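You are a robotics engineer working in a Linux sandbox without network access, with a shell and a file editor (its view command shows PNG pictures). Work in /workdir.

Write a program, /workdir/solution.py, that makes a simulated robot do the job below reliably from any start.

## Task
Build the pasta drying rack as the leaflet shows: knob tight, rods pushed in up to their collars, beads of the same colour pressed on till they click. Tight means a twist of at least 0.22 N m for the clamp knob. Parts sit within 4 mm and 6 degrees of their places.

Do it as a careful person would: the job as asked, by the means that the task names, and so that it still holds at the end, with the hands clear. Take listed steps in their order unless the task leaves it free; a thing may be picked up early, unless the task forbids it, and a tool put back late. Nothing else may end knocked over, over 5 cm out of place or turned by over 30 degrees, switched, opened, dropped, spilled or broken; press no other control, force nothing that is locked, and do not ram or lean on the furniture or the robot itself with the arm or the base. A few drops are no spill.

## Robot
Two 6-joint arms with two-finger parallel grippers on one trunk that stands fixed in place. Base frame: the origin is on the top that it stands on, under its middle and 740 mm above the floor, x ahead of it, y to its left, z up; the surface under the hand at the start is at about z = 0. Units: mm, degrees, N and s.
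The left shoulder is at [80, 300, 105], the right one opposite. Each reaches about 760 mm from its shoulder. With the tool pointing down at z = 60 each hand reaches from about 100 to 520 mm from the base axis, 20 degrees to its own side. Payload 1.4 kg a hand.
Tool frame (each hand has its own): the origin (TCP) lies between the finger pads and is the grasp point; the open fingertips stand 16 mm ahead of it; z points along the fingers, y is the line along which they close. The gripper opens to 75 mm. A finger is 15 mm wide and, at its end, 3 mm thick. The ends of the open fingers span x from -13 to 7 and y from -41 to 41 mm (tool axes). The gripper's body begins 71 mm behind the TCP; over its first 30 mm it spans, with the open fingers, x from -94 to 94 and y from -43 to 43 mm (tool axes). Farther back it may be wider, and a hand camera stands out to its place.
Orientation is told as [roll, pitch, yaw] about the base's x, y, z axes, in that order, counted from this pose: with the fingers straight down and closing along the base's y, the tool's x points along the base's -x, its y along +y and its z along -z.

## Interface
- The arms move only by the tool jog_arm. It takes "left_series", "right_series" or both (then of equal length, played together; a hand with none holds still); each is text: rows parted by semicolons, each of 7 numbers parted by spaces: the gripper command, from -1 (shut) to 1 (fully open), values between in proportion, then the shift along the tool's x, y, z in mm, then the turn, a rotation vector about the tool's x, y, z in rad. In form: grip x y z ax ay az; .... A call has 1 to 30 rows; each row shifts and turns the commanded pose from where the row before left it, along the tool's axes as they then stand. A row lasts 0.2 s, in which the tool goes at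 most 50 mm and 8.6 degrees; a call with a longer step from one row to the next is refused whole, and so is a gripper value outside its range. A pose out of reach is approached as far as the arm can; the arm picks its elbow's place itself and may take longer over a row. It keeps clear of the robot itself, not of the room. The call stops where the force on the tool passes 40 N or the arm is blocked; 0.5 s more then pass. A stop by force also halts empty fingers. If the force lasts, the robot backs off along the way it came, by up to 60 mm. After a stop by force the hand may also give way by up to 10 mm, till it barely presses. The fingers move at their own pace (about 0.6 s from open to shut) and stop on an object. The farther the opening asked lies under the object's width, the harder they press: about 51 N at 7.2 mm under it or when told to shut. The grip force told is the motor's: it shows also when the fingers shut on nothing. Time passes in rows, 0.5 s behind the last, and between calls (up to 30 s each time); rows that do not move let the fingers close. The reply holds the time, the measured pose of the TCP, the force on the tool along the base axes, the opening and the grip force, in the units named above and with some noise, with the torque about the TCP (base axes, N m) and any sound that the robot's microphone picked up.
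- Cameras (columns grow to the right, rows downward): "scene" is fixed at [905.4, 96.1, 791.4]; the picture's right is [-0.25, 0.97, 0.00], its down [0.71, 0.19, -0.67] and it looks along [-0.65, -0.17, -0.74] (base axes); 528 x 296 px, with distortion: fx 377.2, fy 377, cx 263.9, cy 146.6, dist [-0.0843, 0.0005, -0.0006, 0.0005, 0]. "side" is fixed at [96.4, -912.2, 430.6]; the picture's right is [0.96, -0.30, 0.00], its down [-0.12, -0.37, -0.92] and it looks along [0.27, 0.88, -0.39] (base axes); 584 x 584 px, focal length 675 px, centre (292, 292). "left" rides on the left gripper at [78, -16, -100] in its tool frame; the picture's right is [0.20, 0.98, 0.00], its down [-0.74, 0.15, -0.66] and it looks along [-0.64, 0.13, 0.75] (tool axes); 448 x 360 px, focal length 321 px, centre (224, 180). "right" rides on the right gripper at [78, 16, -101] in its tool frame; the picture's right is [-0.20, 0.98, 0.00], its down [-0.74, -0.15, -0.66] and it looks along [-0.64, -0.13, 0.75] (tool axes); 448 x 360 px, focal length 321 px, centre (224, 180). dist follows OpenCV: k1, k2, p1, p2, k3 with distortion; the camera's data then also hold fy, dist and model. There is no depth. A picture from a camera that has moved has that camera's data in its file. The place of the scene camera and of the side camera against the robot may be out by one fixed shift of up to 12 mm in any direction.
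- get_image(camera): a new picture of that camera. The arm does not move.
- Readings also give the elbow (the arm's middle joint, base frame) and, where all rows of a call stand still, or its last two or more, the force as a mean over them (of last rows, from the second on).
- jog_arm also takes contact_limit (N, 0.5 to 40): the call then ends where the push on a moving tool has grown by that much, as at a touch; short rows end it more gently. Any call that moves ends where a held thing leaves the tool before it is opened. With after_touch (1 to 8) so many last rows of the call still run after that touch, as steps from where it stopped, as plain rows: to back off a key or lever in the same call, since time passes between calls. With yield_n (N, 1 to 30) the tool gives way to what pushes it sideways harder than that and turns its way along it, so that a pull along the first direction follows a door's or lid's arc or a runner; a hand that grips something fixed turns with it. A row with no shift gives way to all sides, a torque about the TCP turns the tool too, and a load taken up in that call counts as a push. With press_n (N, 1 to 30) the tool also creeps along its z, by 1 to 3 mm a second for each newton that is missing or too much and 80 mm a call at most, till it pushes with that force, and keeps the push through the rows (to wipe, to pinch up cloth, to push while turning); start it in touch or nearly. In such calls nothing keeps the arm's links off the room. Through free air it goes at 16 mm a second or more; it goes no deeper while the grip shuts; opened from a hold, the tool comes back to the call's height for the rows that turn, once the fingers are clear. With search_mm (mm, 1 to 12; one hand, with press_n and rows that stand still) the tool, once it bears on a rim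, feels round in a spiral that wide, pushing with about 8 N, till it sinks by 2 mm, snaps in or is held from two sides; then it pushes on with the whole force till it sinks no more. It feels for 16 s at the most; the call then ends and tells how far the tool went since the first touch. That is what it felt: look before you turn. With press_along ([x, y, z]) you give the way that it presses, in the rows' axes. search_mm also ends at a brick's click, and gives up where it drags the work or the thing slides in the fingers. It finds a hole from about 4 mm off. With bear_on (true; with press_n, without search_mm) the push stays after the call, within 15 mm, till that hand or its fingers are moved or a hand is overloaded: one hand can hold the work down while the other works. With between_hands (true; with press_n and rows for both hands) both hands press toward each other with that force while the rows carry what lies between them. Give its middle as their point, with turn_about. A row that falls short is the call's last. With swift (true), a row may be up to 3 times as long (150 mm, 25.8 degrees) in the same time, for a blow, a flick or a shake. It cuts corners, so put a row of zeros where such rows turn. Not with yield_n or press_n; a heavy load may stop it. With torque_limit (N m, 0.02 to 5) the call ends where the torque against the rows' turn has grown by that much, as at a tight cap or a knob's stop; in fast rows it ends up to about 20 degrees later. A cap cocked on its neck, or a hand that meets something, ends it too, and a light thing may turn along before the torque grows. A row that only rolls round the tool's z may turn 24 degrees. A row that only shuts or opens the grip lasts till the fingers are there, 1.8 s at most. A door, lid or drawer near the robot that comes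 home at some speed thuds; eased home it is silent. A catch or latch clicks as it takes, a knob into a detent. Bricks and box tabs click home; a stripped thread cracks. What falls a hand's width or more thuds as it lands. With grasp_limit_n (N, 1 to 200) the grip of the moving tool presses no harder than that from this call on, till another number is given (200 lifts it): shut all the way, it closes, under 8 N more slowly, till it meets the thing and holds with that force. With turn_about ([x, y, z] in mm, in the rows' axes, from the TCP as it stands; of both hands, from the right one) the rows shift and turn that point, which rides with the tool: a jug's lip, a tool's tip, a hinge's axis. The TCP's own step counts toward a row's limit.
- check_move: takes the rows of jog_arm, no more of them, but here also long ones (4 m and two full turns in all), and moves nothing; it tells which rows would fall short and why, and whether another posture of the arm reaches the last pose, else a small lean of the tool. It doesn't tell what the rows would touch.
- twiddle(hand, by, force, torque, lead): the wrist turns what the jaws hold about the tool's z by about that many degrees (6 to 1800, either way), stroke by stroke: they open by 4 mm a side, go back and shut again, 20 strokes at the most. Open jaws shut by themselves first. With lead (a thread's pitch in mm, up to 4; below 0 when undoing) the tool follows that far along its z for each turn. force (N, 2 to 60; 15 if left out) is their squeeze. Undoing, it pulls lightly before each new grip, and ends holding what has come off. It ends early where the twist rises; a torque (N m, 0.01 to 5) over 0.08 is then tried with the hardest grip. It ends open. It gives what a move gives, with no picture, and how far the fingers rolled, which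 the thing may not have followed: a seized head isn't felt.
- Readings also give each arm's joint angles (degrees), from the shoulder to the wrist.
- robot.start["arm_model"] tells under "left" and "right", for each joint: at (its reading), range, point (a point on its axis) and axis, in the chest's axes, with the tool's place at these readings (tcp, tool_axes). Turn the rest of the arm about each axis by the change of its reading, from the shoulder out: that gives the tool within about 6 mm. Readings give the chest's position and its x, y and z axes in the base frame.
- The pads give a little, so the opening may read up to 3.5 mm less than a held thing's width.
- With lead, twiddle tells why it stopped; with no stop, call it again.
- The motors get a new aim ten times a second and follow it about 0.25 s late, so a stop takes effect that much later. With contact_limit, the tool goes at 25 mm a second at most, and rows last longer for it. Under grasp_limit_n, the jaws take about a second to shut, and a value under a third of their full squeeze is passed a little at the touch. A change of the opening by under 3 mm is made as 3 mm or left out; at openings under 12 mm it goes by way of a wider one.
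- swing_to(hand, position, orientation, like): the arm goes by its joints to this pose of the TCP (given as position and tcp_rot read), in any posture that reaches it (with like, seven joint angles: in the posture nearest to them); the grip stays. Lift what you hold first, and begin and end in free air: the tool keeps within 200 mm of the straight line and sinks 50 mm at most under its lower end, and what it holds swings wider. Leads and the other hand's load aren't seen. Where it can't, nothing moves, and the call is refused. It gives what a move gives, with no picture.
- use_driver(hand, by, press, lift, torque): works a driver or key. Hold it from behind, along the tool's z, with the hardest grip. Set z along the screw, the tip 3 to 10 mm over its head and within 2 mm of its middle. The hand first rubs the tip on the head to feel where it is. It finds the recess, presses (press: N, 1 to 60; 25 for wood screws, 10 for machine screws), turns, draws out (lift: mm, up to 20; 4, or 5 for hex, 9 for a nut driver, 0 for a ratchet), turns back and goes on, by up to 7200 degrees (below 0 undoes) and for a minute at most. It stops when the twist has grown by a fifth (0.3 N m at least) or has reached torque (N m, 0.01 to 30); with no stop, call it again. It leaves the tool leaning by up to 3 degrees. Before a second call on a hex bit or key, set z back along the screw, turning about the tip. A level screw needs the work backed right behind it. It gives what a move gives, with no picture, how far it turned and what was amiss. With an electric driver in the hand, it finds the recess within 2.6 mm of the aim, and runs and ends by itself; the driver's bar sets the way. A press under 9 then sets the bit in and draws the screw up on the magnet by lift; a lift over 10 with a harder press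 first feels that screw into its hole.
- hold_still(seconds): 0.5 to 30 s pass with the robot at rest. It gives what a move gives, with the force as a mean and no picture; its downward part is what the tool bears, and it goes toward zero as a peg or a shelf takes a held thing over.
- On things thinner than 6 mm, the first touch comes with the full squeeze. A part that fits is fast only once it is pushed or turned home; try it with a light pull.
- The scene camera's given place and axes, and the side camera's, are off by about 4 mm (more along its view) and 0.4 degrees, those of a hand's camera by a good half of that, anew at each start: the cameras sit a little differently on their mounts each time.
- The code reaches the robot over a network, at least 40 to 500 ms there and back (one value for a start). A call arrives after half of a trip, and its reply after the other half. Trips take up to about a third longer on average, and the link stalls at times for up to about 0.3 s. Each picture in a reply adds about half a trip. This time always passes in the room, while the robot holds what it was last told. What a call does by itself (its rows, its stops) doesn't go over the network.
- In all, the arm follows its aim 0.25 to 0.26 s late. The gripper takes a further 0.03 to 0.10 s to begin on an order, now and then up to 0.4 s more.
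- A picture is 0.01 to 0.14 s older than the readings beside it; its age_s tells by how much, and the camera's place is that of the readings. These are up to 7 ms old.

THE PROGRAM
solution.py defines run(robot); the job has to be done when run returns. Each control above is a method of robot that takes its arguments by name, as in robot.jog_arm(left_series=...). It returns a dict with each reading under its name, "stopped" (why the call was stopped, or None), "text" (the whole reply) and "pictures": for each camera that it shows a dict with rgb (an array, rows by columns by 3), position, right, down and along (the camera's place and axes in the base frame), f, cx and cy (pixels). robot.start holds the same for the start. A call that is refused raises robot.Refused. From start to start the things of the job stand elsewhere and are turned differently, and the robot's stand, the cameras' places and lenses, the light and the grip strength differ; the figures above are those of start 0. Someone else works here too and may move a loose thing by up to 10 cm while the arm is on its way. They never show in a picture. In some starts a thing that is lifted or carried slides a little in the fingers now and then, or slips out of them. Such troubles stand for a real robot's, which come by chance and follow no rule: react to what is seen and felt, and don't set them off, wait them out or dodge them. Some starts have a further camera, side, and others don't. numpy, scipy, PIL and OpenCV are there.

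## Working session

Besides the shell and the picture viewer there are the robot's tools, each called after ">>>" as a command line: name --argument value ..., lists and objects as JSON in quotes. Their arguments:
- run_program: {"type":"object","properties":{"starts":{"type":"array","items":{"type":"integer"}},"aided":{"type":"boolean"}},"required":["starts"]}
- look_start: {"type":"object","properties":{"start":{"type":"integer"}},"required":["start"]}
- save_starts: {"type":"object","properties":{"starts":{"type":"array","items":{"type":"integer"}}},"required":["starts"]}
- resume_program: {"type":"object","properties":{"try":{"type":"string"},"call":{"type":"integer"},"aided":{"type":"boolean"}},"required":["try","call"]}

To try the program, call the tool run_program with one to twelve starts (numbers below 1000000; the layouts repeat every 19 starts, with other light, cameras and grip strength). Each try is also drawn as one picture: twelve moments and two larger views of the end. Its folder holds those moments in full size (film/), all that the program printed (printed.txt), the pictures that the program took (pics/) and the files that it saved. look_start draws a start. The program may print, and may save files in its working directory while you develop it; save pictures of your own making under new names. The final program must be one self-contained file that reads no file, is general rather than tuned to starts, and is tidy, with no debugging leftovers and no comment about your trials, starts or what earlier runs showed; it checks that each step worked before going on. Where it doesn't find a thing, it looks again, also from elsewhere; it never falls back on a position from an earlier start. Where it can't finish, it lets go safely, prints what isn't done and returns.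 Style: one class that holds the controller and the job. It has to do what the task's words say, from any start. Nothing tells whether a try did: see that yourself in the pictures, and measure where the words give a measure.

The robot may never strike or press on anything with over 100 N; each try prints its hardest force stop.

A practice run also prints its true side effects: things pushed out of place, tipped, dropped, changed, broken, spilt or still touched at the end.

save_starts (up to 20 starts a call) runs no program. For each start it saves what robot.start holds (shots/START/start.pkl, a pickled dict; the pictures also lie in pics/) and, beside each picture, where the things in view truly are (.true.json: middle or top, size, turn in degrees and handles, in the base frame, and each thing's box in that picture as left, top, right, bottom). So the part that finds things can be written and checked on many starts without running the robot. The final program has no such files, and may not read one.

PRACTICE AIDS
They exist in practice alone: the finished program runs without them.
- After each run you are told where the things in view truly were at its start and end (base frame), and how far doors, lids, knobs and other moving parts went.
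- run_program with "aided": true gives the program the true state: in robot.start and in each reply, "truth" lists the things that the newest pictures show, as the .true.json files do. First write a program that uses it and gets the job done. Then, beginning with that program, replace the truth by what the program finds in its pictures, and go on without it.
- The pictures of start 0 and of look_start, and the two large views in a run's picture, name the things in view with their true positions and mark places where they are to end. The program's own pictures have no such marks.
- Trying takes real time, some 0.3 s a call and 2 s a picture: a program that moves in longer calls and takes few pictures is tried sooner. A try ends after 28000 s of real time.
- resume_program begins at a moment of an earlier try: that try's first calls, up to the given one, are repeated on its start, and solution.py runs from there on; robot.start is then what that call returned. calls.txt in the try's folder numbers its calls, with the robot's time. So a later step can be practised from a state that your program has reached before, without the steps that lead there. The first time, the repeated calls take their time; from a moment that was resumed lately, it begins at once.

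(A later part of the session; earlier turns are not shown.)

View /workdir/v/a.png

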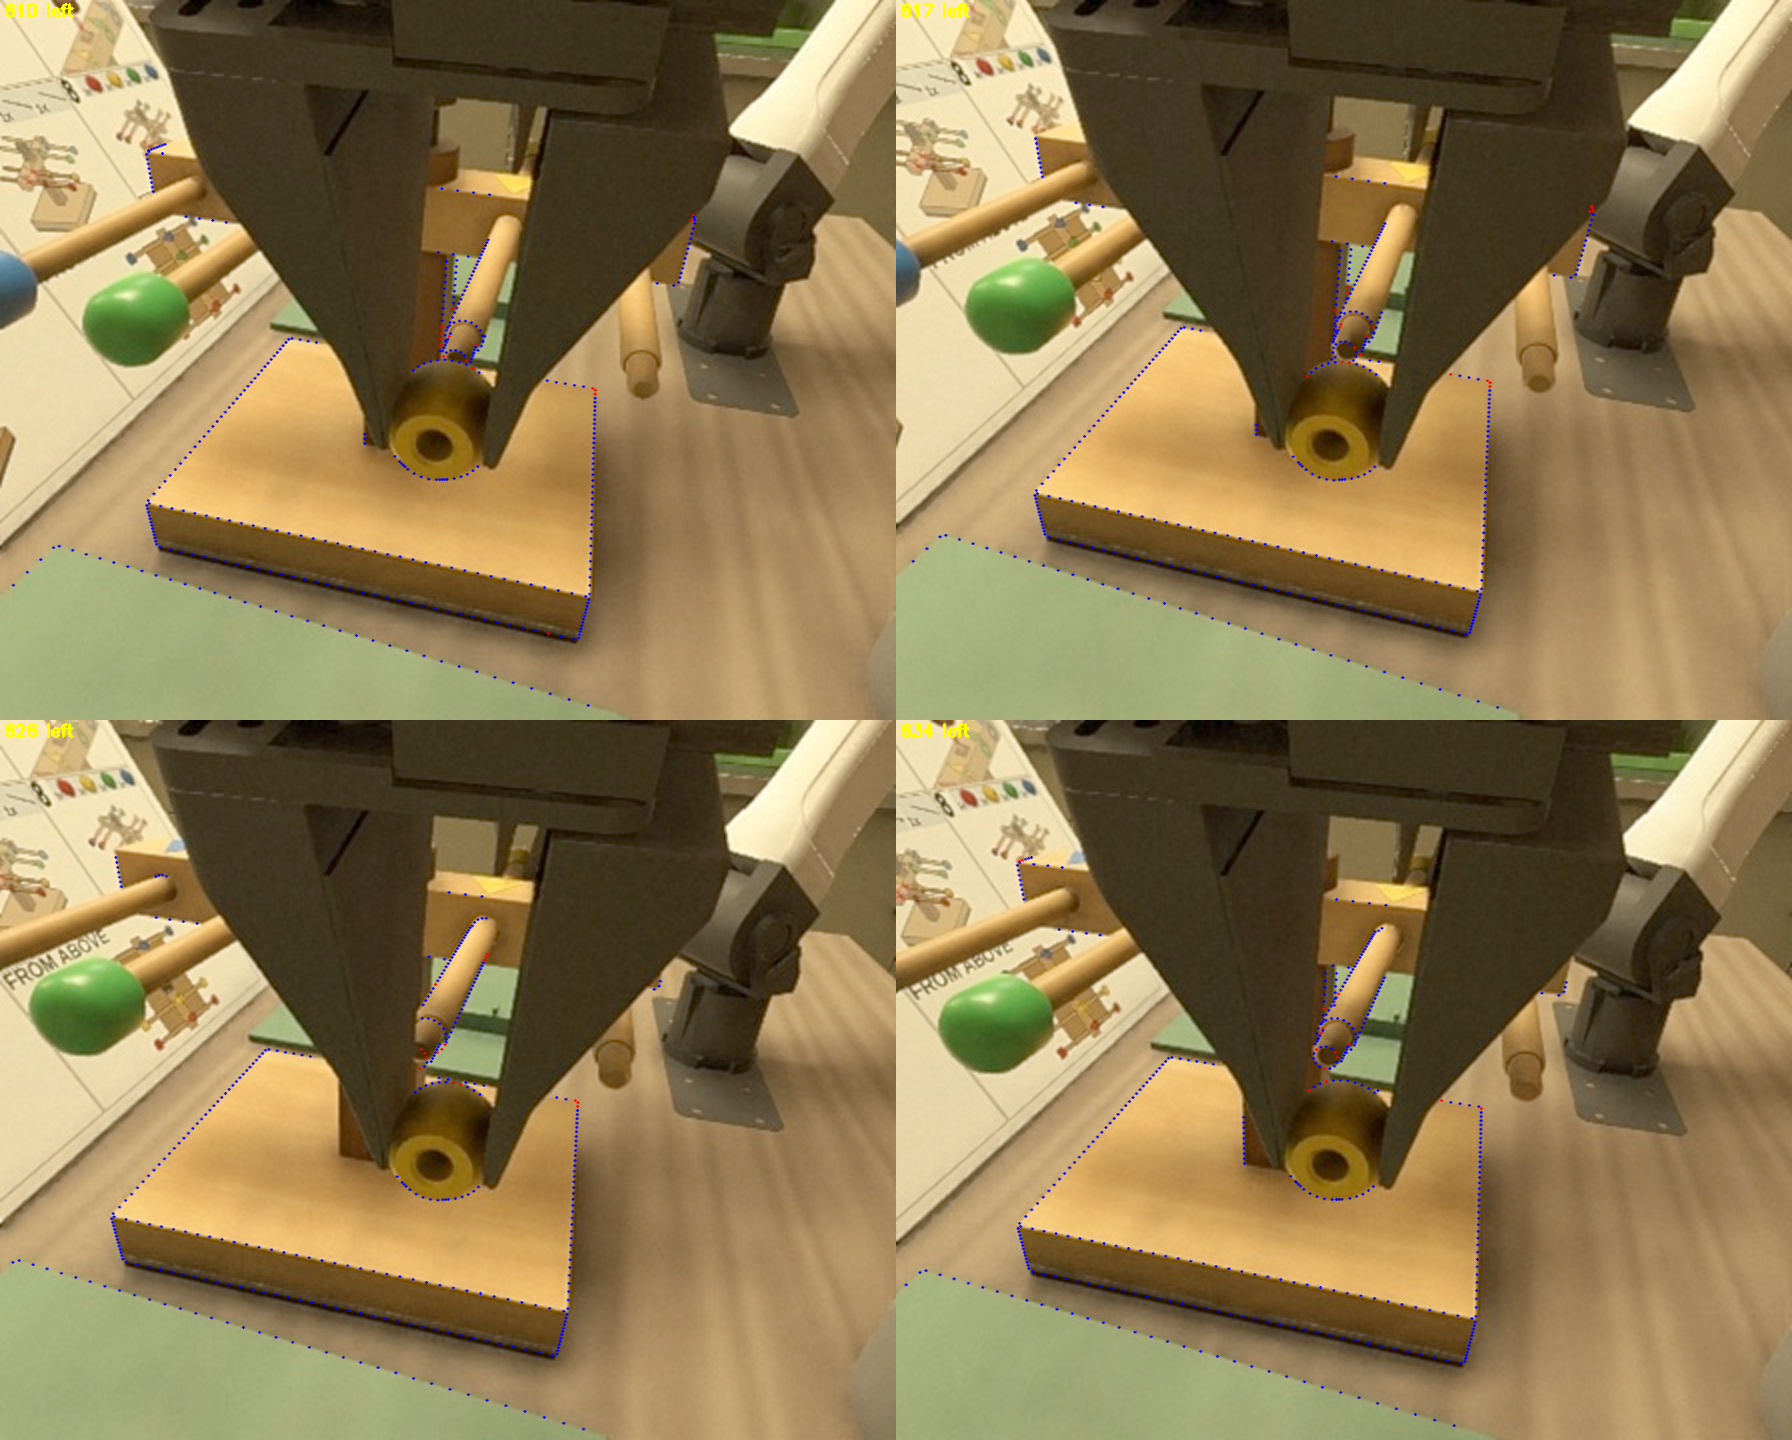

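```bash
cd /workdir && cat src/c_parts.py src/g_find.py
```

```text
# ---------------------------------------------------------------- the parts (sizes in mm)

HANDS = ("left", "right")
HOLES = {"red": -88.0, "yellow": -42.0, "green": 42.0, "blue": 88.0}
BASE_TOP, TRAY_TOP, HOLDER_TOP = 30.0, 16.0, 8.0
TRAY_POCKET = (80.0, 85.0, 4.0)
POST_FOOT, POST_SHOULDER, POST_NECK, POST_TOP = 22.0, 130.5, 155.3, 181.0
BEAM_HALF = np.array([108.0, 15.0, 13.0])
DISC_TOP, KNOB_TOP = 12.0, 30.0
ROD_TIP, COLLAR_FACE = 120.0, -15.0
ARM_GUARD = 12.0


def base_shape():
    shape = new_shape("wood")
    add_box(shape, "wood", (-95, -75, 3), (95, 75, BASE_TOP))
    add_outline(shape, "wood", rectangle(14.2, 9.2, BASE_TOP), Z, inside=False)
    return shape


def tray_shape():
    shape = new_shape("tray")
    add_box(shape, "tray", (-120, -120, 0), (120, 120, TRAY_TOP))
    return shape


def holder_shape():
    shape = new_shape("tray")
    add_box(shape, "tray", (-100, -140, 0), (100, 140, HOLDER_TOP))
    for y in (-75, 75):
        add_box(shape, "tray", (-95, y - 4.8, HOLDER_TOP), (95, y + 4.8, 24), bottom=False)
    return shape


def leaflet_shape():
    """The leaning sheet and its stand; the origin is the middle of the sheet's foot."""
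    shape = new_shape("paper")
    sheet = np.array([(0, -210, 2), (0, 210, 2), (111, 210, 265), (111, -210, 265)], float)
    add_solid(shape, np.vstack([sheet, grid(193, [-210, 210], 0)]), 10)
    add_outline(shape, "paper", sheet, unit((-265, 0, 111)))
    return shape


def post_shape():
    shape = new_shape("brown")
    add_box(shape, "brown", (-13.4, -9, 0), (13.4, 9, POST_FOOT))
    add_box(shape, "brown", (-17.55, -13.05, POST_FOOT), (17.55, 13.05, POST_SHOULDER), 1.7)
    add_box(shape, "brown", (-12.7, -8.1, POST_SHOULDER), (12.7, 8.1, POST_NECK), 1, bottom=False)
    add_lathe(shape, "any", Z, [(POST_NECK, 3.5), (POST_TOP - 0.7, 3.5), (POST_TOP, 2.9)], [2])
    return shape


def beam_shape():
    """x runs from the red hole to the blue one; the rings are on the -y side."""
    shape = new_shape("wood")
    side, top = BEAM_HALF[1:]
    add_box(shape, "wood", -BEAM_HALF, BEAM_HALF, 1)
    add_outline(shape, "wood", rectangle(13.2, 8.2, top), Z, inside=False)
    for colour, x in HOLES.items():
        add_outline(shape, colour, [(x - 11, -12, top), (x + 11, -12, top), (x, 12, top)], Z)
        add_circle(shape, colour, np.array([x, -side, 0]), -Y, 11)
        add_circle(shape, "any", np.array([x, -side, 0]), -Y, 5.2)
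        add_circle(shape, "wood", np.array([x, side, 0]), Y, 5.2, inside=False)
    return shape


def disc_shape():
    shape = new_shape("brown")
    add_lathe(shape, "brown", Z, [(0, 18.2), (DISC_TOP, 18.2)], [0, 1])
    add_circle(shape, "brown", DISC_TOP * Z, Z, 4.3, inside=False)
    return shape


def knob_shape():
    shape = new_shape("dark")
    add_lathe(shape, "dark", Z, [(0, 9.7), (16, 9.7)], [0])
    add_lathe(shape, "dark", Z, [(16, 14.9), (17.5, 16.2), (KNOB_TOP - 2, 16.2), (KNOB_TOP, 14.2)], soft=range(4))
    return shape


def rod_shape(colour):
    """y runs from the head to the tip."""
    shape = new_shape("wood")
    add_lathe(shape, "wood", Y, [(107.9, 3.7), (ROD_TIP - 1, 3.7), (ROD_TIP, 2.9)], [2])
    add_lathe(shape, "wood", Y, [(COLLAR_FACE, 5), (107.9, 5)], [1])
    add_lathe(shape, "wood", Y, [(-97.7, 5), (-23, 5)])
    add_lathe(shape, colour, Y, [(-23, 9.2), (COLLAR_FACE, 9.2)], [0, 1])
    add_lathe(shape, colour, Y, [(-118.7, 6.3), (-113.1, 10.65), (-103.5, 10.65), (-97.7, 6)], soft=range(4))
    return shape


def bead_shape(colour):
    """The bore opens toward -y."""
    shape = new_shape(colour)
    add_lathe(shape, colour, Y, [(-10.6, 8.2), (-7.3, 10.65), (6.2, 10.65), (10.5, 7.3)], [0], [1, 2, 3])
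    add_circle(shape, colour, -10.6 * Y, -Y, 4.1, inside=False)
    return shape


@lru_cache(maxsize=None)
def hand_shape(gap, camera=True):
    """The gripper in its tool frame."""
    shape = new_shape(guard=ARM_GUARD)
    levels = [(16, -5, 6.4, 2.6), (13, -10, 6.5, 3), (-13, -28, 7.4, 6.8), (-30, -40, 8, 13.2), (-48, -76, 9, 20),
              (-49, -94, 11, 22), (-62, -94, 11, 22)]
    for side in (1, -1):
        for part in (levels[:3], levels[2:4], levels[3:5], levels[5:]):
            add_solid(shape, np.vstack([grid([x0, x1], [side * gap / 2, side * (gap / 2 + thick)], z)
                                        for z, x0, x1, thick in part]))
    add_solid(shape, grid([-90, 8], [-45, 45], [-85, -56]), 8)
    add_solid(shape, np.vstack([(-44, 0, z) + 33 * ring(Z, 8) for z in (-85, -190)]), 10)
    if camera:
        add_solid(shape, grid([62, 96], [-33, 33], [-118, -84]), 8)
        add_solid(shape, np.vstack([grid(62, [-22, 22], [-118, -100]), grid(-14, [-10, 10], [-150, -130])]), 10)
    return shape


def finger_outline():
    """The open fingers as their own camera sees them."""
    shape = new_shape()
    for side in (1, -1):
        points = np.array([(6.3, 40.1, 15.1), (7.3, 44.3, -13.1), (8.3, 54.5, -40), (-10.5, 37.9, 12),
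                           (-39.8, 37.9, -30), (6.3, 37.9, 15.1)]) * (1, side, 1)
        for a, b, inward in ((0, 1, -side * Y), (1, 2, -side * Y), (3, 4, side * Y), (5, 0, -Z)):
            add_edge(shape, "any", points[a], points[b], X, X, inward)
    return shape


def tube_shape(a, b, radius, guard=0.0):
    shape = new_shape(guard=guard)
    ball = np.vstack([ring(Z, 8), np.eye(3), -np.eye(3), unit(grid(*[[-1, 1]] * 3))]) * radius
    add_solid(shape, np.vstack([a + ball, b + ball]), 15)
    return shape


POINT = tube_shape(np.zeros(3), np.zeros(3), 1)
PLAY = doubt(0.4, (0.2, 0.2, 1))


def new_rest(height, turns=(0,), twins=(), tilt=(0, 0, 0), give=(0.3, 0.1), level=None):
    """A way in which a thing may lie: its origin at a height over the ground, tilted by so many degrees.

    A search tries the turns and then the twins, which hardly change the outline. give tells by how many mm and
    degrees it may lie askew, and level the only ground on which it can lie so."""
    return SimpleNamespace(T=pose(height * Z, rot(np.radians(tilt))), turns=turns, twins=twins, give=give, level=level)


RESTS = {
    "tray": [new_rest(0, range(-45, 45, 8), level=0)],
    "holder": [new_rest(0, range(-40, 41, 5), level=0)],
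    "leaflet": [new_rest(0, range(-30, 31, 5), level=0)],
    "base": [new_rest(0, range(-90, 90, 10), level=0)],
    "post": [new_rest(-12, (0, 45, 90, 135), (45, 90, 135), level=TRAY_TOP), new_rest(0, (0, 45, 90, 135), (45, 90, 135)),
             new_rest(12.7, range(0, 360, 6), [180], 90 * X, (2, 2)), new_rest(17.3, range(0, 360, 6), [180], 90 * Y, (2, 2))],
    "beam": [new_rest(13, range(0, 360, 6), [180]), new_rest(18, range(0, 360, 6), [180], give=(4, 4))],
    "disc": [new_rest(0), new_rest(13, range(0, 360, 30), (), 45 * X, (3, 10))],
    "knob": [new_rest(0), new_rest(16.2, range(0, 360, 30), (), 90 * Y), new_rest(KNOB_TOP, tilt=180 * X),
             new_rest(9.2, range(0, 360, 30), (), 70 * Y, (1, 4))],
    "rod": [new_rest(21, range(0, 360, 4), level=HOLDER_TOP), new_rest(8.6, range(0, 360, 4), (), -1.3 * X, (3, 2))],
    "bead": [new_rest(10, twins=range(30, 360, 30)), new_rest(10.8, tilt=90 * X), new_rest(10.5, tilt=-90 * X)],
}


def rests_of(name):
    return RESTS[name.split()[-1]]


def grips(point, yaws, leans, ahead=0.0):
    """Poses of the tool that have a point of the part so far ahead of the TCP."""
    return [pose(point, heading(yaw, lean)) @ pose(-ahead * Z) for yaw in yaws for lean in leans]


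def new_kind(hands, widths, opening, axes, sames, grasps, holds=(), lays=(0,), tilts=(0,), play=PLAY):
    """How a kind of part is handled.

    widths: its size between the jaws along each of its axes; opening: how much wider the jaws open for it;
    axes: those that the jaws square; sames: the turns about the first axis that leave it looking the same;
    grasps: the tool's poses on it for fitting it, best first; holds: further ones, for laying it down anew;
    lays: the numbers of the rests in which it may be laid down; tilts: how far askew it may then be let go;
    play: how loosely it sits once it is fitted."""
    return SimpleNamespace(hands=hands, widths=np.array(widths), opening=opening, axes=axes, grasps=grasps, lays=lays,
                           holds=[*holds, *grasps], tilts=tilts, play=play,
                           sames=[pose(R=spin(axes[0], turn)) for turn in sames])


def kind_of(name):
    return KINDS[name.split()[-1]]


def width_in(name, grasp):
    return np.linalg.norm(kind_of(name).widths * grasp[:3, 1])


def new_seat(parent, place, way, tip, depth, over, stays, probes, force, watch=None, wiggle=0.0):
    """Where a part sits on its parent and the way by which it goes there.

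    Its tip meets the parent a depth before the seat. It is clear of the parent farther off than over, and it stays
    by itself nearer than stays. It goes in by stages, as deep as the probes tell, and home with a force.
    watch: the points of the parent to keep in sight meanwhile, and the camera's distance, direction and lean.
    wiggle: by how many degrees a part that has to be square is turned to and fro where it catches."""
    return SimpleNamespace(parent=parent, local=pose(place), way=way, tip=np.array(tip), depth=depth, over=over,
                           stays=stays, probes=probes, force=force, watch=watch, wiggle=wiggle)


APPROACH, LIFT, HOVER = 50.0, 30.0, 14.0
KNOB_TRAVEL, KNOB_PITCH = 7.0, 1.25
UPSIDE_DOWN = RESTS["knob"][2].T
KINDS = {
    "post": new_kind(HANDS, (34.6, 25.5, 0), 28, (Z, X), (0, 180),
                     grips((0, 0, 116), (0, 90), (25, 32, 40, 18)) + grips((0, 0, 105), (0, 90), (65, 78), 9),
                     lays=(2, 3), play=doubt((0.3, 0.3, 0.2), (0.1, 0.1, 0.5))),
    "beam": new_kind(HANDS, (0, 30, 26), 26, (X, Z), (0,), grips((0, 0, 7), [0], (32, 38, 43, 25)),
                     grips((0, 0, 7), (0, 180), (0, 15))),
    "disc": new_kind(HANDS, (37, 37, 12), 19, (Z,), range(0, 360, 15), grips((-8, 0, 18.8), [0], (30, 38)),
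                     grips((0, 0, 6), [0], (0, 15, 50, 65, 80), 13), tilts=(0, 20, 35)),
    "knob": new_kind(HANDS, (32, 32, 30), 22, (Z,), range(0, 360, 15),
                     grips((-4, 0, 25), [0], (35, 42, 28)) + grips((0, 0, 22.5), [0], (50, 58), 5),
                     [inv(UPSIDE_DOWN) @ hold for hold in grips((0, 0, 7), [0], (45, 38), 14)]
                     + grips((0, 0, 23), [0], (0, 15, 70), 8), lays=(0, 1), tilts=(0, -20, 20)),
    "rod": new_kind(("right",), (10, 0, 10), 30, (Y,), range(0, 360, 10),
                    grips((0, -48, 1), [90], (30, 20, 10, 40, 25, 15, 0)) + grips((0, -46, 0), [90], (30, 20, 10), 11),
                    [hold for y in (-46, 10) for hold in grips((0, y, 0), (90, -90), (0, 20), 11)],
                    lays=(1,), play=doubt((0.3, 1.5, 0.3), 1)),
    "bead": new_kind(("left",), (20.5, 21, 20.5), 20, (Y,), range(0, 360, 10), grips((0, 0.5, 0), [-90], (30, 20, 10, 40), 12.5),
                     grips((0, 0, 0), (90, -90), (0, 20, -15, -25, 45, 60), 12.5), tilts=(0, 20)),
}
STEADYING = [grasp for y in (-80, -66) for grasp in grips((0, y, 1), [90], (30, 20, 40, 10))]
COLOURS = ("blue", "green", "yellow", "red")
SEATS = {
    "post": new_seat("base", (0, 0, 8), -Z, (0, 0, 0), 22, 22, 15, (8, 22), 4, (grid(0, 0, (30, 55)), 230, 70, 15), 3),
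    "beam": new_seat("post", (0, 0, 143), -Z, (0, 0, -13), 25, 51, 40, (8, 25), 5, (grid(0, 0, (150, 175)), 230, 70, 35), 4),
    "disc": new_seat("post", (0, 0, 156), -Z, (0, 0, 0), 25, 25, 19, (8, 25), 4, (grid(0, 0, (165, 190)), 230, 70, 35)),
    "knob": new_seat("post", (0, 0, 168), -Z, (0, 0, 0), 13, 13, 9, (8,), 4, (grid(0, 0, (175, 195)), 230, 70, 35)),
    **{colour + " rod": new_seat("beam", (x, 0, 0), Y, (0, ROD_TIP, 0), 135, 135, 100, (12, 26, 48, 75, 105, 135), 1,
                                 (grid(x, (-55, -90), 0), 290, 40, 32)) for colour, x in HOLES.items()},
    **{colour + " bead": new_seat(colour + " rod", (0, 119, 0), -Y, (0, -11, 0), 12, 25, -9, (10,), 26) for colour in HOLES},
}

    # ------------------------------------------------------------ finding the things

    def lookout(self, hand, turn):
        """A posture high up and near the arm's foot, turned toward the other arm."""
        arm = self.arms[hand]
        turn *= -np.sign(arm.foot[1])
        return solve_joints(arm, pose(arm.foot + spin(Z, turn) @ (190, 0, 205), heading(turn, 11)))

    def scene_shot(self):
        """A picture of the fixed camera, and the bodies of the arms in it."""
        return (self.robot.get_image(camera="scene")["pictures"]["scene"],
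                [body for hand, arm in self.arms.items() for body in self.bodies(hand, arm.q)])

    def overview(self, shots):
        view = new_view(patched(shots))
        view.camera, view.hand, view.bodies = "scene camera", None, []
        return view

    def look_round(self):
        """Lifts the hands and turns them over the table. Gives the fixed camera's view and each hand's views."""
        shots, views = [self.scene_shot()], {hand: [] for hand in HANDS}
        for hand, arm in self.arms.items():
            if arm.reading[2, 3] < 190:
                self.move(hand, pose((*arm.reading[:2, 3], 230), heading(0, 28)), 30)
            self.swing(hand, [arm.q, self.lookout(hand, -25)])
        for hand, arm in self.arms.items():
            for turn in (58, 30, 0):
                self.swing(hand, [arm.q, self.lookout(hand, turn - abs(self.swerve) / 3)])
                views[hand].append(self.picture(hand))
                if turn == 58:
                    shots.append(self.scene_shot())
        return self.overview(shots), views

    def survey(self):
        """Finds the trays, the leaflet and the parts, and learns the arms' errors on the way."""
        overview, views = self.look_round()
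        self.take_bearings(overview, views)
        self.locate("tray")
        self.put("post", "tray", pose(TRAY_POCKET), doubt(0, 0))
        self.things["post"].lost = True  # the hands keep clear of the pocket till the post is found
        self.locate("holder")
        self.locate("base")
        rods = self.views_of("right", self.place("holder"), ((None, 5, 0, 0), (50, 15, 0, 0), (-35, 15, 0, 0)))
        parts = self.views_of("left", self.place("tray"), ((None, 5, -30, 0), (-50, 15, 0, -40), (20, 15, 40, 0)))
        self.find_parts(rods, parts, [overview, *views["left"]])

    def views_of(self, hand, T, ways):
        views = []
        for toward, lean, x, y in ways:
            if self.go_see(hand, apply(T, (x, y, 20)), 285, toward, lean, 140):
                views.append(self.picture(hand))
        return views

    def take_bearings(self, overview, views):
        for name in ("base", "tray", "holder"):
            self.find([overview], name, *REGIONS[name])
        for hand in HANDS:
            names = [name for name in ("base", "tray") if self.known(name)]
            need(names, "neither the base nor the tray shows in the overview")
            for view in views[hand]:
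                self.track(self.recall(view), hand + " fingers")
            tilt = pose(R=search_tilt(views[hand], [(self.things[name].shape, self.place(name)) for name in names]))
            guesses = [{name: inv(view.T @ tilt) @ self.place(name) for name in names} for view in views[hand]]
            for view, guess in zip(views[hand], guesses):
                for name in names:
                    self.track(self.recall(view), name, view.T @ guess[name], 0.6)
        both = views["left"] + views["right"]
        for name, region in REGIONS.items():
            if not self.known(name):
                self.find(both, name, *region)

    def find_parts(self, rods, parts, afar):
        holder = self.place("holder")
        in_holder = new_rest(RESTS["rod"][0].T[2, 3], yaw_of(holder) + np.array([-3, 0, 3]))
        for colour in HOLES:
            self.find(rods, colour + " rod", holder[:3, 3], 100, [HOLDER_TOP], [in_holder])
        self.confirm(rods, "holder")
        for name in ("beam", *(colour + " bead" for colour in HOLES), "disc", "knob"):
            self.find(parts, name, self.place("tray")[:3, 3], 140, [TRAY_TOP])
        self.confirm(parts, "tray")
        if not self.find([*parts, *afar[1:]], "post", self.place("post")[:3, 3], 6, [TRAY_TOP]):
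            self.find([*parts, *afar], "post", self.place("tray")[:3, 3], 130, [TRAY_TOP])

    def confirm(self, views, name):
        """Improves a stand's estimate by near views, and searches them anew if most of them disagree with it."""
        seen = [self.track(self.recall(view), name) for view in views]
        if seen.count(False) > seen.count(True):
            self.find(views, name, self.place(name)[:3, 3], 50)

    def search_at(self, views, name, spot, reach):
        """Searches views for a thing that lies near a spot in any way."""
        levels = {level for step in grid(*[(-reach, 0, reach)] * 2, 0) for level in self.ground(spot + step, name)}
        rests = rests_of(name)
        if name == "base" and self.things[name].local is not None:
            rests = [new_rest(0, yaw_of(self.place(name)) + np.arange(-80, 90, 10), level=0)]
        return self.find(views, name, spot, reach, sorted(levels | {0}), rests)

    def locate(self, name):
        """Searches for a thing whose place isn't known: where it was last, and from there on over the whole table."""
        thing = self.things[name]
        if self.known(name):
            return
        last = self.place(name if thing.local is not None else "tray" if self.known("tray") else "right")[:3, 3] * (1, 1, 0)
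        if name == "base" and self.fitted:
            for hand in set(HANDS) - set(self.holdings().values()):
                self.park(hand)
            if self.search_at([self.overview([self.scene_shot()])], name, last, 130):
                return
        spots = sorted(grid(range(150, 620, 150), range(-450, 451, 150), 0), key=lambda spot: np.linalg.norm(spot - last))
        for spot in [last, *spots]:
            hands = sorted(HANDS, key=lambda hand: (bool(self.arms[hand].held), np.linalg.norm(self.arms[hand].foot - spot)))
            for hand in hands:
                self.make_room(hand)
                if self.go_see(hand, spot + 20 * Z, 320, None, 5, 130):
                    views = [self.behold(hand)]
                    if self.search_at(views, name, spot, 150) and (name not in SEATS or self.look_closer(hand, views, name)):
                        return
                    break
        need(False, f"the {name} is nowhere to be seen")

    def look_closer(self, hand, views, name):
        """Makes sure of a part that has just been found, and of how it lies, from another side."""
        thing, first = self.things[name], self.place(name)
        middle = apply(first, thing.shape.centre)
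        if self.go_see(hand, middle, 190 + thing.shape.radius, bearing(self.arms[hand], middle) + 35, 15, 125):
            thing.lost = True
            return self.search_at([*views, self.behold(hand)], name, first[:3, 3], 30)
        return True
```

```bash
cd /workdir && cat src/e_see.py src/h_hands.py
```

```text
# ---------------------------------------------------------------- the controller and the job

MODEL_DOUBT = doubt(0.2, 0.15)
LEAST_MATCH, LEAST_WORTH = 0.45, 0.45
SURPRISE = 25.0
MOST_TROUBLE, GOOD_RACK, EASIEST_RACK = 40.0, 20.0, 10.0
FREE_FORCE, DRAG_FORCE, TIGHT = 5.0, 4.0, 0.46
STANDS = ("tray", "holder")
REGIONS = {"base": ((300, 0), 220), "tray": ((320, 230), 160), "holder": ((320, -300), 160), "leaflet": ((450, 0), 160)}


class RackBuilder:
    """Keeps one joint estimate of the arms' errors, the cameras and the parts, and builds the rack with it."""

    def __init__(self, robot):
        self.robot, self.random, self.swerve, self.guard = robot, np.random.default_rng(0), 0, SELF_GUARDS[0]
        self.spread, self.things, self.arms, self.fitted = np.zeros((0, 0)), {}, {}, set()
        for hand in HANDS:
            self.arms[hand] = new_arm(robot.start["arm_model"][hand], np.array(robot.start["chest position"]))
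            self.arms[hand].slot = self.add_unknowns(np.diag(JOINT_DOUBTS.ravel() ** 2))
            self.arms[hand].shift_slot = self.add_unknowns(np.eye(3) * 40 ** 2)
        self.read(robot.start)
        for hand, arm in self.arms.items():
            self.expect(hand, None, arm.reading, doubt(3, 50))
            arm.command = arm.reading
            arm.mount = inv(arm.reading) @ new_view(robot.start["pictures"][hand]).T
            self.add_thing(hand + " camera", new_shape())
            self.put(hand + " camera", hand, arm.mount, doubt(2.5, 0.25))
            self.add_thing(hand + " fingers", finger_outline())
            self.put(hand + " fingers", hand, np.eye(4), doubt(0.15, 0.1))
        self.add_thing("scene camera", new_shape())
        self.put("scene camera", None, new_view(robot.start["pictures"]["scene"]).T, doubt(9, 0.45))
        self.add_thing("mast", tube_shape((30, 0, 0), (-20, 0, 400), 45))
        self.put("mast", None, np.eye(4), doubt(0, 0))
        self.add_thing("tray", tray_shape(), 9)
        self.add_thing("holder", holder_shape(), 9)
        self.add_thing("leaflet", leaflet_shape(), 10, roughness=15)
        self.add_thing("base", base_shape(), 9)
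        self.add_thing("post", post_shape(), 6)
        self.add_thing("beam", beam_shape(), 6)
        self.add_thing("disc", disc_shape())
        self.add_thing("knob", knob_shape())
        for colour in HOLES:
            self.add_thing(colour + " rod", rod_shape(colour))
            self.add_thing(colour + " bead", bead_shape(colour))

    # ------------------------------------------------------------ the estimate

    def add_unknowns(self, spread):
        first = len(self.spread)
        self.spread = block_diag(self.spread, spread)
        return slice(first, len(self.spread))

    def add_thing(self, name, shape, step=4, roughness=1.0):
        """A search for the thing tries places a step apart; its freedom tells how it may move unnoticed."""
        self.things[name] = SimpleNamespace(shape=shape, step=step, roughness=roughness, parent=None, local=None, lost=False,
                                            freedom=np.zeros((6, 6)), slot=self.add_unknowns(np.zeros((6, 6))))

    def known(self, name):
        thing = self.things[name]
        return thing.local is not None and not thing.lost and (thing.parent not in self.things or self.known(thing.parent))

    def put(self, name, parent, local, spread):
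        """Starts a thing's estimate anew, as a pose on its parent (a hand, another thing or the table)."""
        thing = self.things[name]
        thing.parent, thing.local, thing.lost = parent, local, False
        self.spread[thing.slot] = self.spread[:, thing.slot] = 0
        self.spread[thing.slot, thing.slot] = spread

    def put_lying(self, name, T, shift, turn, give=(0.3, 0.1)):
        """Starts the estimate of a thing that lies loose, with doubts about its place and its turn."""
        self.put(name, None, T, level_doubt(T, (shift, shift, give[0]), (give[1], give[1], turn)))
        self.things[name].freedom = level_doubt(T, (30, 30, 0.3), (0.1, 0.1, 12)) * (name not in STANDS)

    def loosen(self, name, spread):
        slot = self.things[name].slot
        self.spread[slot, slot] += spread

    def place(self, name):
        """Where a hand's tool or a thing truly is."""
        if name is None:
            return np.eye(4)
        if name in self.arms:
            return self.arms[name].true
        return self.place(self.things[name].parent) @ self.things[name].local

    def motions(self, name):
        """How a hand or thing moves in the base frame with each of the unknowns."""
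        slopes = np.zeros((6, len(self.spread)))
        if name in self.arms:
            slopes[:, self.arms[name].slot] = self.arms[name].slopes
            slopes[:3, self.arms[name].shift_slot] = np.eye(3)
        elif name is not None:
            slopes = self.motions(self.things[name].parent)
            slopes[:, self.things[name].slot] += adjoint(self.place(name))
        return slopes

    def slopes_between(self, frame, name):
        """How a thing moves against a frame with each of the unknowns, along its own axes."""
        return adjoint(inv(self.place(name))) @ (self.motions(name) - self.motions(frame))

    def spread_between(self, frame, name):
        slopes = self.slopes_between(frame, name)
        return slopes @ self.spread @ slopes.T

    def refresh(self, hand):
        arm = self.arms[hand]
        factors = error_factors(arm, arm.q)
        T, points, axes, _ = chain(arm, arm.q + (arm.errors * factors).sum(0))
        twists = np.radians(np.c_[np.cross(points + arm.shift, axes), axes].T)
        arm.true = shifted(T, arm.shift)
        arm.slopes = (twists[:, None] * factors).reshape(6, -1)

    def learn(self, slopes, information, pull):
        """One Kalman step; pull is the measured difference times its information."""
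        shared = self.spread @ slopes.T
        gain = shared @ np.linalg.inv(np.eye(6) + information @ slopes @ shared)
        change = gain @ pull
        self.spread = self.spread - gain @ information @ shared.T
        self.spread = (self.spread + self.spread.T) / 2
        for thing in self.things.values():
            if thing.local is not None:
                thing.local = nudge(thing.local, change[thing.slot])
        for hand, arm in self.arms.items():
            arm.errors = arm.errors + change[arm.slot].reshape(arm.errors.shape)
            arm.shift = arm.shift + change[arm.shift_slot]
            self.refresh(hand)

    def expect(self, name, frame, local, spread):
        """Takes it as measured that a thing lies at a pose in a frame."""
        information = np.linalg.inv(spread)
        miss = offset(self.place(name), self.place(frame) @ local)
        self.learn(self.slopes_between(frame, name), information, information @ miss)

    def attach(self, name, parent):
        """From now on the thing moves with this parent."""
        thing, change = self.things[name], np.eye(len(self.spread))
        change[thing.slot] = self.slopes_between(parent, name)
        thing.parent, thing.local = parent, inv(self.place(parent)) @ self.place(name)
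        self.spread = change @ self.spread @ change.T

    def note_posture(self, hand, reading, near):
        """Takes in a new reading of the tool; joints that have turned sit anew in their backlash."""
        arm = self.arms[hand]
        q = solve_joints(arm, reading, near)
        q = near if q is None else q
        turn = q - arm.q
        arm.play = np.clip(arm.play + turn / 0.15, -1, 1)
        kept = np.ones(len(self.spread))
        kept[arm.slot][-6:] = np.exp(-np.abs(turn) / 3)
        arm.errors[-1] *= kept[arm.slot][-6:]
        self.spread *= np.outer(kept, kept)
        self.spread[arm.slot, arm.slot] += np.diag((1 - kept[arm.slot] ** 2) * JOINT_DOUBTS.ravel() ** 2)
        arm.q, arm.reading = q, reading
        self.refresh(hand)

    def read(self, reply):
        for hand, arm in self.arms.items():
            self.note_posture(hand, tool_reading(reply, hand), np.array(reply[hand + "_joint angles"])[arm.joints])
            arm.gap, arm.force = reply[hand + "_finger_gap"], np.array(reply[hand + "_force"])
        return reply

    # ------------------------------------------------------------ seeing

    def picture(self, hand):
        view = new_view(self.robot.get_image(camera=hand)["pictures"][hand])
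        arm, other = self.arms[hand], OTHER[hand]
        view.camera, view.hand, view.reading, view.q = hand + " camera", hand, view.T @ inv(arm.mount), arm.q
        view.fingers, view.bodies = hand_shape(round(arm.gap), False), self.bodies(other, self.arms[other].q)
        return self.recall(view)

    def recall(self, view):
        """Sets the estimate to the posture in which a view was taken."""
        if view.hand:
            self.note_posture(view.hand, view.reading, view.q)
        view.T = self.place(view.camera)
        return view

    def holdings(self):
        return {arm.held: hand for hand, arm in self.arms.items() if arm.held}

    def solids(self, but=()):
        """The things' shapes and poses. A lost one still counts if it stood on another."""
        return [(thing.shape, self.place(name)) for name, thing in self.things.items()
                if name not in but and (self.known(name) or thing.parent) and thing.shape.solids]

    def blockers(self, view, name):
        """All that may hide a thing in a view."""
        if not self.things[name].shape.solids:
            return [(*body, 0.7) for body in self.solids()]
        own = [(view.fingers, view.T @ inv(self.things[view.camera].local))] if view.hand else []
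        return [(*body, 0.7) for body in self.solids([name]) + view.bodies + own]

    def track(self, view, name, guess=None, least=LEAST_MATCH, reach=12):
        """Fits a thing near its expected pose. Tells whether it is there, or None if the view doesn't show it."""
        thing, expected, spread = self.things[name], self.place(name), self.spread_between(view.camera, name)
        blockers = self.blockers(view, name)
        starts = [expected] if guess is None else [guess, expected]
        edges = outline(view, thing.shape, starts[0], blockers)
        if len(edges.points) < 20 or np.ptp(edges.pixels, axis=0).max() < 14:
            return None
        slopes = edge_slopes(view, expected, edges)
        blur = np.sqrt(((slopes @ spread) * slopes).sum(1).mean())
        room = 4 * spread + doubt(0.8, 0.6)
        if blur > 2.5 and guess is None:
            steps = self.random.multivariate_normal(np.zeros(6), spread * min(1, 8 / blur) ** 2, 5)
            starts += [nudge(starts[0], step) for step in steps]
        fit = best_fit(view, thing.shape, starts, expected, room, blockers, int(np.clip(3 + 2 * blur, 4, reach)))
        if fit and fit.match < 0.65 and thing.parent and thing.freedom.any():
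            starts = [nudge(expected, step) for step in self.random.multivariate_normal(np.zeros(6), thing.freedom, 40)]
            moved = best_fit(view, thing.shape, starts, expected, room + thing.freedom, blockers, 9)
            if moved and moved.match > max(fit.match + 0.15, 0.6) and moved.count > 0.6 * fit.count:
                fit, room = moved, room + thing.freedom
        if fit is None or fit.match < least:
            return False
        step = offset(expected, fit.T)
        noise = thing.roughness ** 2 * MODEL_DOUBT + sight_doubt(view, fit) + doubt(*0.1 * size_of(step))
        if surprise(step, spread + noise) > SURPRISE:
            if surprise(step, spread + noise + thing.freedom) < SURPRISE:
                self.loosen(name, thing.freedom)
            else:
                noise = noise + np.outer(step, step)
        soften = np.linalg.inv(np.eye(6) + fit.information @ noise)
        pull = (fit.information + np.linalg.inv(room)) @ step
        self.learn(self.slopes_between(view.camera, name), soften @ fit.information, soften @ pull)
        view.T, thing.lost = self.place(view.camera), False
        return True

    def ground(self, point, but=None):
        """The heights on which a thing at a point of the base frame may rest: two where it is near an edge."""
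        levels = []
        for name, top in (("base", BASE_TOP), ("tray", TRAY_TOP), ("holder", HOLDER_TOP)):
            if name != but and self.known(name):
                beyond = (np.abs(apply(inv(self.place(name)), point)) - self.things[name].shape.high)[:2].max()
                if beyond < -10:
                    return [top]
                levels += [top] * int(beyond < 10)
        return levels + [0.0]

    def judge(self, views, name, T, give):
        """How well the views show a thing that lies about at T, and its fit in each of them."""
        fits, shape = [], self.things[name].shape
        turn = 800 / np.linalg.norm(np.ptp(apply(T, shape.cloud)[:, :2], axis=0))
        for view in views:
            sway = adjoint(inv(T)) @ view.sway
            spread = sway @ self.spread @ sway.T + level_doubt(T, (6, 6, give[0]), (give[1], give[1], turn))
            fits.append(fit_edges(view, shape, T, T, spread, self.blockers(view, name), 9))
        shown = [fit for fit in fits if fit]
        if not shown:
            return 0, fits
        colours = np.concatenate([fit.colours for fit in shown])
        worth = np.average([fit.match for fit in shown], weights=[fit.count for fit in shown])
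        share = min(sum(fit.edges.share for fit in shown), 1)
        return worth * min(share / 0.3, 1) * share ** 0.15 * (1 - 0.5 * (1 - colours).sum() / (len(colours) + 3)), fits

    def guess_places(self, views, name, rest, centre, reach, levels, count):
        """The likeliest poses of a thing that lies in one way, on one of the levels, within reach of a centre."""
        thing, guesses = self.things[name], []
        for view, level in product(views, levels):
            if rest.level in (None, level):
                poses = [flat(0, 0, level, turn) @ rest.T for turn in rest.turns]
                guesses += [(score, T) for score, T in search_places(view, thing.shape, poses, centre, reach, thing.step)
                            if score > 0.08 and (len(levels) == 1 or level in self.ground(apply(T, thing.shape.centre), name))]
        guesses = [T for _, T in sorted(guesses, key=lambda guess: -guess[0])[:count]]
        return guesses + [turned(T, spin(Z, turn), apply(T, thing.shape.centre)) for T in guesses[:2] for turn in rest.twins]

    def find(self, views, name, centre, reach, levels=(0,), rests=None):
        """Searches views for a thing that lies in its usual way or in one of the given ones; the best guesses are refitted."""
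        rests = rests or rests_of(name)[:1]
        for view in views:
            view.sway = self.motions(self.recall(view).camera)
        verdicts, guesses = [], [(T, rest) for rest in rests for T in
                                 self.guess_places(views, name, rest, centre, reach, levels, 8 if rest is rests[0] else 4)]
        for _ in range(3):
            verdicts += [(*self.judge(views, name, T, rest.give), T, rest) for T, rest in guesses]
            verdicts.sort(key=lambda entry: (LEAST_WORTH + 0.015 * entry[3].give[0] - entry[0])
                          * sum(fit.count for fit in entry[1] if fit))
            guesses = [(slid(T, max(filter(None, fits), key=lambda fit: fit.match * fit.count).T), rest)
                       for worth, fits, T, rest in verdicts[:3] if worth]
        if not verdicts or verdicts[0][0] < LEAST_WORTH:
            return False
        _, fits, T, rest = verdicts[0]
        sightings = sorted(((view, inv(view.T) @ fit.T, fit.match * fit.count) for view, fit in zip(views, fits) if fit),
                           key=lambda sighting: -sighting[2])
        self.put_lying(name, T, 30, 12, rest.give)
        for view, local, _ in sightings:
            self.track(self.recall(view), name, view.T @ local, reach=4)
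        return True

    def behold(self, hand):
        """Takes a picture and improves the estimate by the near stands that it shows."""
        view = self.picture(hand)
        for name in filter(self.known, STANDS):
            if np.linalg.norm((self.place(name) - view.T)[:3, 3]) < 430:
                self.track(view, name)
        return view

    def look(self, hand, *names):
        """Takes a picture, follows the named things and those in the hands in it, and tells which it saw."""
        view = self.behold(hand)
        return {name: self.known(name) and self.track(view, name) for name in dict.fromkeys([*names, *self.holdings()])}

    # ------------------------------------------------------------ choosing grasps

    def handiest(self, hand, ways, obstacles, gap, limit):
        """Of several ways, each a list of the tool's poses, the cost and the number of the easiest under a limit."""
        best = (limit, None)
        for cost, i in sorted((strain(self.arms[hand], way[0]), i) for i, way in enumerate(ways)):
            if cost >= best[0]:
                break
            best = min(best, (cost + self.trouble(hand, ways[i], obstacles, gap), i), key=lambda choice: choice[0])
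        return best

    def best_seat(self, hand, name, grasp, limit=np.inf, parent=None, obstacles=None):
        """Of the seated poses that look the same, the cost of the easiest for a part held so, and that pose."""
        seat = SEATS[name]
        parent = self.place(seat.parent) if parent is None else parent
        if obstacles is None:
            obstacles = self.obstacles(hand, [name, OTHER[hand], seat.parent, "beam", "disc"])
        seats = [seat.local @ same for same in kind_of(name).sames]
        ways = [[parent @ shifted(local, -back * seat.way) @ grasp for back in np.linspace(0, seat.over + HOVER, 3)]
                for local in seats]
        cost, i = self.handiest(hand, ways, obstacles, width_in(name, grasp) + 6, limit)
        return (np.inf, None) if i is None else (cost, seats[i])

    def best_reach(self, hand, name, lying, grasp, limit=np.inf):
        """Of the grasps that are alike on a part that lies so, the cost of the easiest, and that grasp."""
        kind = kind_of(name)
        tools = [lying @ same @ grasp for same in kind.sames]
        ways = [[T, T @ pose(-APPROACH / 2 * Z), T @ pose(-APPROACH * Z), shifted(T, LIFT * Z)] for T in tools]
        obstacles = self.obstacles(hand, [name, OTHER[hand]])
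        cost, i = self.handiest(hand, ways, obstacles, width_in(name, grasp) + kind.opening, limit)
        return (np.inf, None) if i is None else (cost, kind.sames[i] @ grasp)

    def plan_grasp(self, name):
        """The hand and the tool's pose on a part by which it is best taken from where it lies to its seat."""
        kind, best = kind_of(name), (MOST_TROUBLE, None, None)
        for (rank, grasp), hand in product(enumerate(kind.grasps), kind.hands):
            cost = 0.7 * rank + 2 * kind.hands.index(hand)
            cost += self.best_seat(hand, name, grasp, best[0] - cost)[0]
            more, grasp = self.best_reach(hand, name, self.place(name), grasp, best[0] - cost)
            if grasp is not None:
                best = (cost + more, hand, grasp)
        return best[1:]

    def free_rests(self, name, near):
        """Poses in which a part could lie on the table or the tray clear of all else, nearest to a point first."""
        shape, others = self.things[name].shape, self.solids([name])
        spots = sorted(grid(np.arange(140, 540, 35), np.arange(-400, 401, 35), 0), key=lambda spot: np.linalg.norm(spot - near))
        for spot, rest in product(spots, [rests_of(name)[i] for i in kind_of(name).lays]):
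            for turn in range(0, 360, 15) if len(rest.turns) + len(rest.twins) > 1 else [0]:
                T = flat(*spot, turn) @ rest.T
                corners = apply(T, grid(*np.array([shape.low, shape.high]).T))
                levels = {level for corner in corners for level in self.ground(corner)}
                if levels in ({0}, {TRAY_TOP}):
                    T = shifted(T, levels.pop() * Z)
                    if all(gap_between((shape, shifted(T, 25 * Z)), body, 18) >= 18
                           and (body[0].paint == PAINTS.index("tray") or gap_between((shape, T), body, 18) >= 18)
                           for body in others):
                        yield T

    def laying_pose(self, hand, name, grasp, rest, limit):
        """The pose in which a hand that holds a part so can let go of it for it to come to a rest, or None."""
        shape = self.things[name].shape
        for tilt in kind_of(name).tilts:
            askew = turned(grasp, spin(grasp[:3, 1], tilt), shape.centre)
            _, laid = self.best_reach(hand, name, shifted(rest, 0.2 * abs(tilt) * Z), askew, limit)
            if laid is not None:
                T = rest @ laid @ inv(grasp)
                return shifted(T, (apply(rest, shape.cloud)[:, 2].min() - apply(T, shape.cloud)[:, 2].min()) * Z)
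        return None

    def takes_of(self, name):
        """The pairs of a hand and a grasp by which a part is held or can be taken where it lies, easiest first."""
        if name in self.holdings():
            return [(self.holdings()[name], inv(self.things[name].local))]
        choices = [(*self.best_reach(hand, name, self.place(name), grasp, MOST_TROUBLE / 2), hand)
                   for hand, grasp in product(HANDS, kind_of(name).holds)]
        return [(hand, grasp) for _, grasp, hand in sorted(choices, key=lambda choice: choice[0]) if grasp is not None]

    def lay_anew(self, name, gives):
        """Lays a part down so that it can then be taken by one of the given pairs of a hand and a grasp."""
        takes = self.takes_of(name)
        need(gives and takes, f"no hand can move the {name}")
        near = 300 * X + 0.7 * Y * np.mean([self.arms[hand].foot[1] for hand in {takes[0][0], *kind_of(name).hands[:1]}])
        for limit, count in ((8, 400), (MOST_TROUBLE / 2, 1500)):
            for rest in islice(self.free_rests(name, near), count):
                if any(self.best_reach(other, name, rest, give, limit)[1] is not None for other, give in gives):
                    for hand, grasp in takes[:5]:
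                        T = self.laying_pose(hand, name, grasp, rest, limit)
                        if T is not None:
                            if name not in self.holdings():
                                self.pick(hand, name, grasp)
                            return self.lay(hand, name, T, rest)
        need(False, f"there is no room to turn the {name} round")

    # ------------------------------------------------------------ handling

    def take_in_hand(self, hand, name):
        """The jaws have centred the part and squared it."""
        kind, arm, local = kind_of(name), self.arms[hand], inv(self.place(hand)) @ self.place(name)
        for axis in kind.axes:
            direction = local[:3, :3] @ axis
            square = direction * ((0, 1, 0) if abs(direction[1]) > 0.7 else (1, 0, 1))
            local = turned(local, align(direction, square), np.zeros(3))
        spread = adjoint(inv(local))
        self.put(name, hand, shifted(local, -Y * local[1, 3]), spread @ doubt((1.5, 0.3, 1.5), (0.8, 2, 0.8)) @ spread.T)
        self.things[name].freedom = spread @ doubt((6, 0.5, 6), (1.5, 8, 1.5)) @ spread.T
        arm.held, arm.width = name, arm.gap

    def see_or_lose(self, hand, name):
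        """Looks at a part. One that doesn't show where it should be counts as lost, or else the rack under it."""
        seen = self.look(hand, *self.rack_with(name))[name]
        if seen is False:
            self.things["base" if name in self.fitted else name].lost = True
            need(False, f"the {name} is not where it was")
        return seen

    def rack_with(self, name):
        """The things to look at along with a part."""
        return ["base", *filter(self.fitted.__contains__, ("post", "beam")), name] if name in self.fitted else [name]

    def grip(self, hand, name, grasp):
        """Goes to a part and shuts the jaws on it."""
        arm, width = self.arms[hand], width_in(name, grasp)
        self.make_room(hand, self.place(name))
        self.set_gap(hand, width + kind_of(name).opening)
        need(self.travel(hand, self.place(name) @ grasp @ pose(-APPROACH * Z)), f"there is no way to the {name}")
        for back in (18, 0):
            self.see_or_lose(hand, name)
            self.weigh(hand)
            self.move(hand, self.place(name) @ grasp @ pose(-back * Z), 8)
        self.settle(hand, self.place(name) @ grasp, within=1.3)
        self.set_gap(hand, 0)
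        if abs(arm.gap - width + 1) > 3.5:
            self.set_gap(hand, width + kind_of(name).opening)
            self.move(hand, self.place(hand) @ pose(-APPROACH * Z), 10)
            self.see_or_lose(hand, name)
            self.things[name].lost = name not in self.fitted
            need(False, f"the jaws missed the {name}")
        self.take_in_hand(hand, name)

    def pick(self, hand, name, grasp):
        self.grip(hand, name, grasp)
        self.move(hand, shifted(self.place(hand), LIFT * Z), 8)
        self.look(hand)

    def let_go(self, hand, opening):
        """Ends any push, opens the jaws so much wider and draws the tool back along the fingers."""
        arm = self.arms[hand]
        arm.held = None
        self.move(hand, self.place(hand))
        self.set_gap(hand, arm.gap + opening)
        self.move(hand, self.place(hand) @ pose(-45 * Z), 10)

    def tool_for(self, name, T):
        """Where the tool must be for the part in its jaws to be at T."""
        return T @ inv(self.things[name].local)

    def lay(self, hand, name, T, rest):
        """Sets a part down at T and lets it come to its rest."""
        self.make_room(hand, T)
        need(self.travel(hand, self.tool_for(name, shifted(T, LIFT * Z))), f"there is no way to lay the {name} down")
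        self.look(hand)
        self.move(hand, self.tool_for(name, shifted(T, 4 * Z)), 8)
        self.weigh(hand)
        self.move(hand, self.tool_for(name, shifted(T, -2 * Z)), 3)
        self.put_lying(name, rest, 4, 3)
        self.let_go(hand, kind_of(name).opening)
        self.see_or_lose(hand, name)

    def fetch(self, name):
        """Gets a part into a hand that can take it to its seat; where no hand can, it is laid down anew first."""
        kind, hand = kind_of(name), self.holdings().get(name)
        if hand and self.best_seat(hand, name, inv(self.things[name].local))[0] < MOST_TROUBLE:
            return hand
        self.locate(name)
        if hand or self.plan_grasp(name)[0] is None:
            gives = list(product(kind.hands, kind.grasps))
            costs = np.array([self.best_seat(other, name, grasp)[0] for other, grasp in gives])
            self.lay_anew(name, list(compress(gives, costs < np.clip(costs.min() + 3, 9, MOST_TROUBLE / 2))))
        hand, grasp = self.plan_grasp(name)
        need(hand, f"no hand can take the {name}")
        self.pick(hand, name, grasp)
        return hand
```

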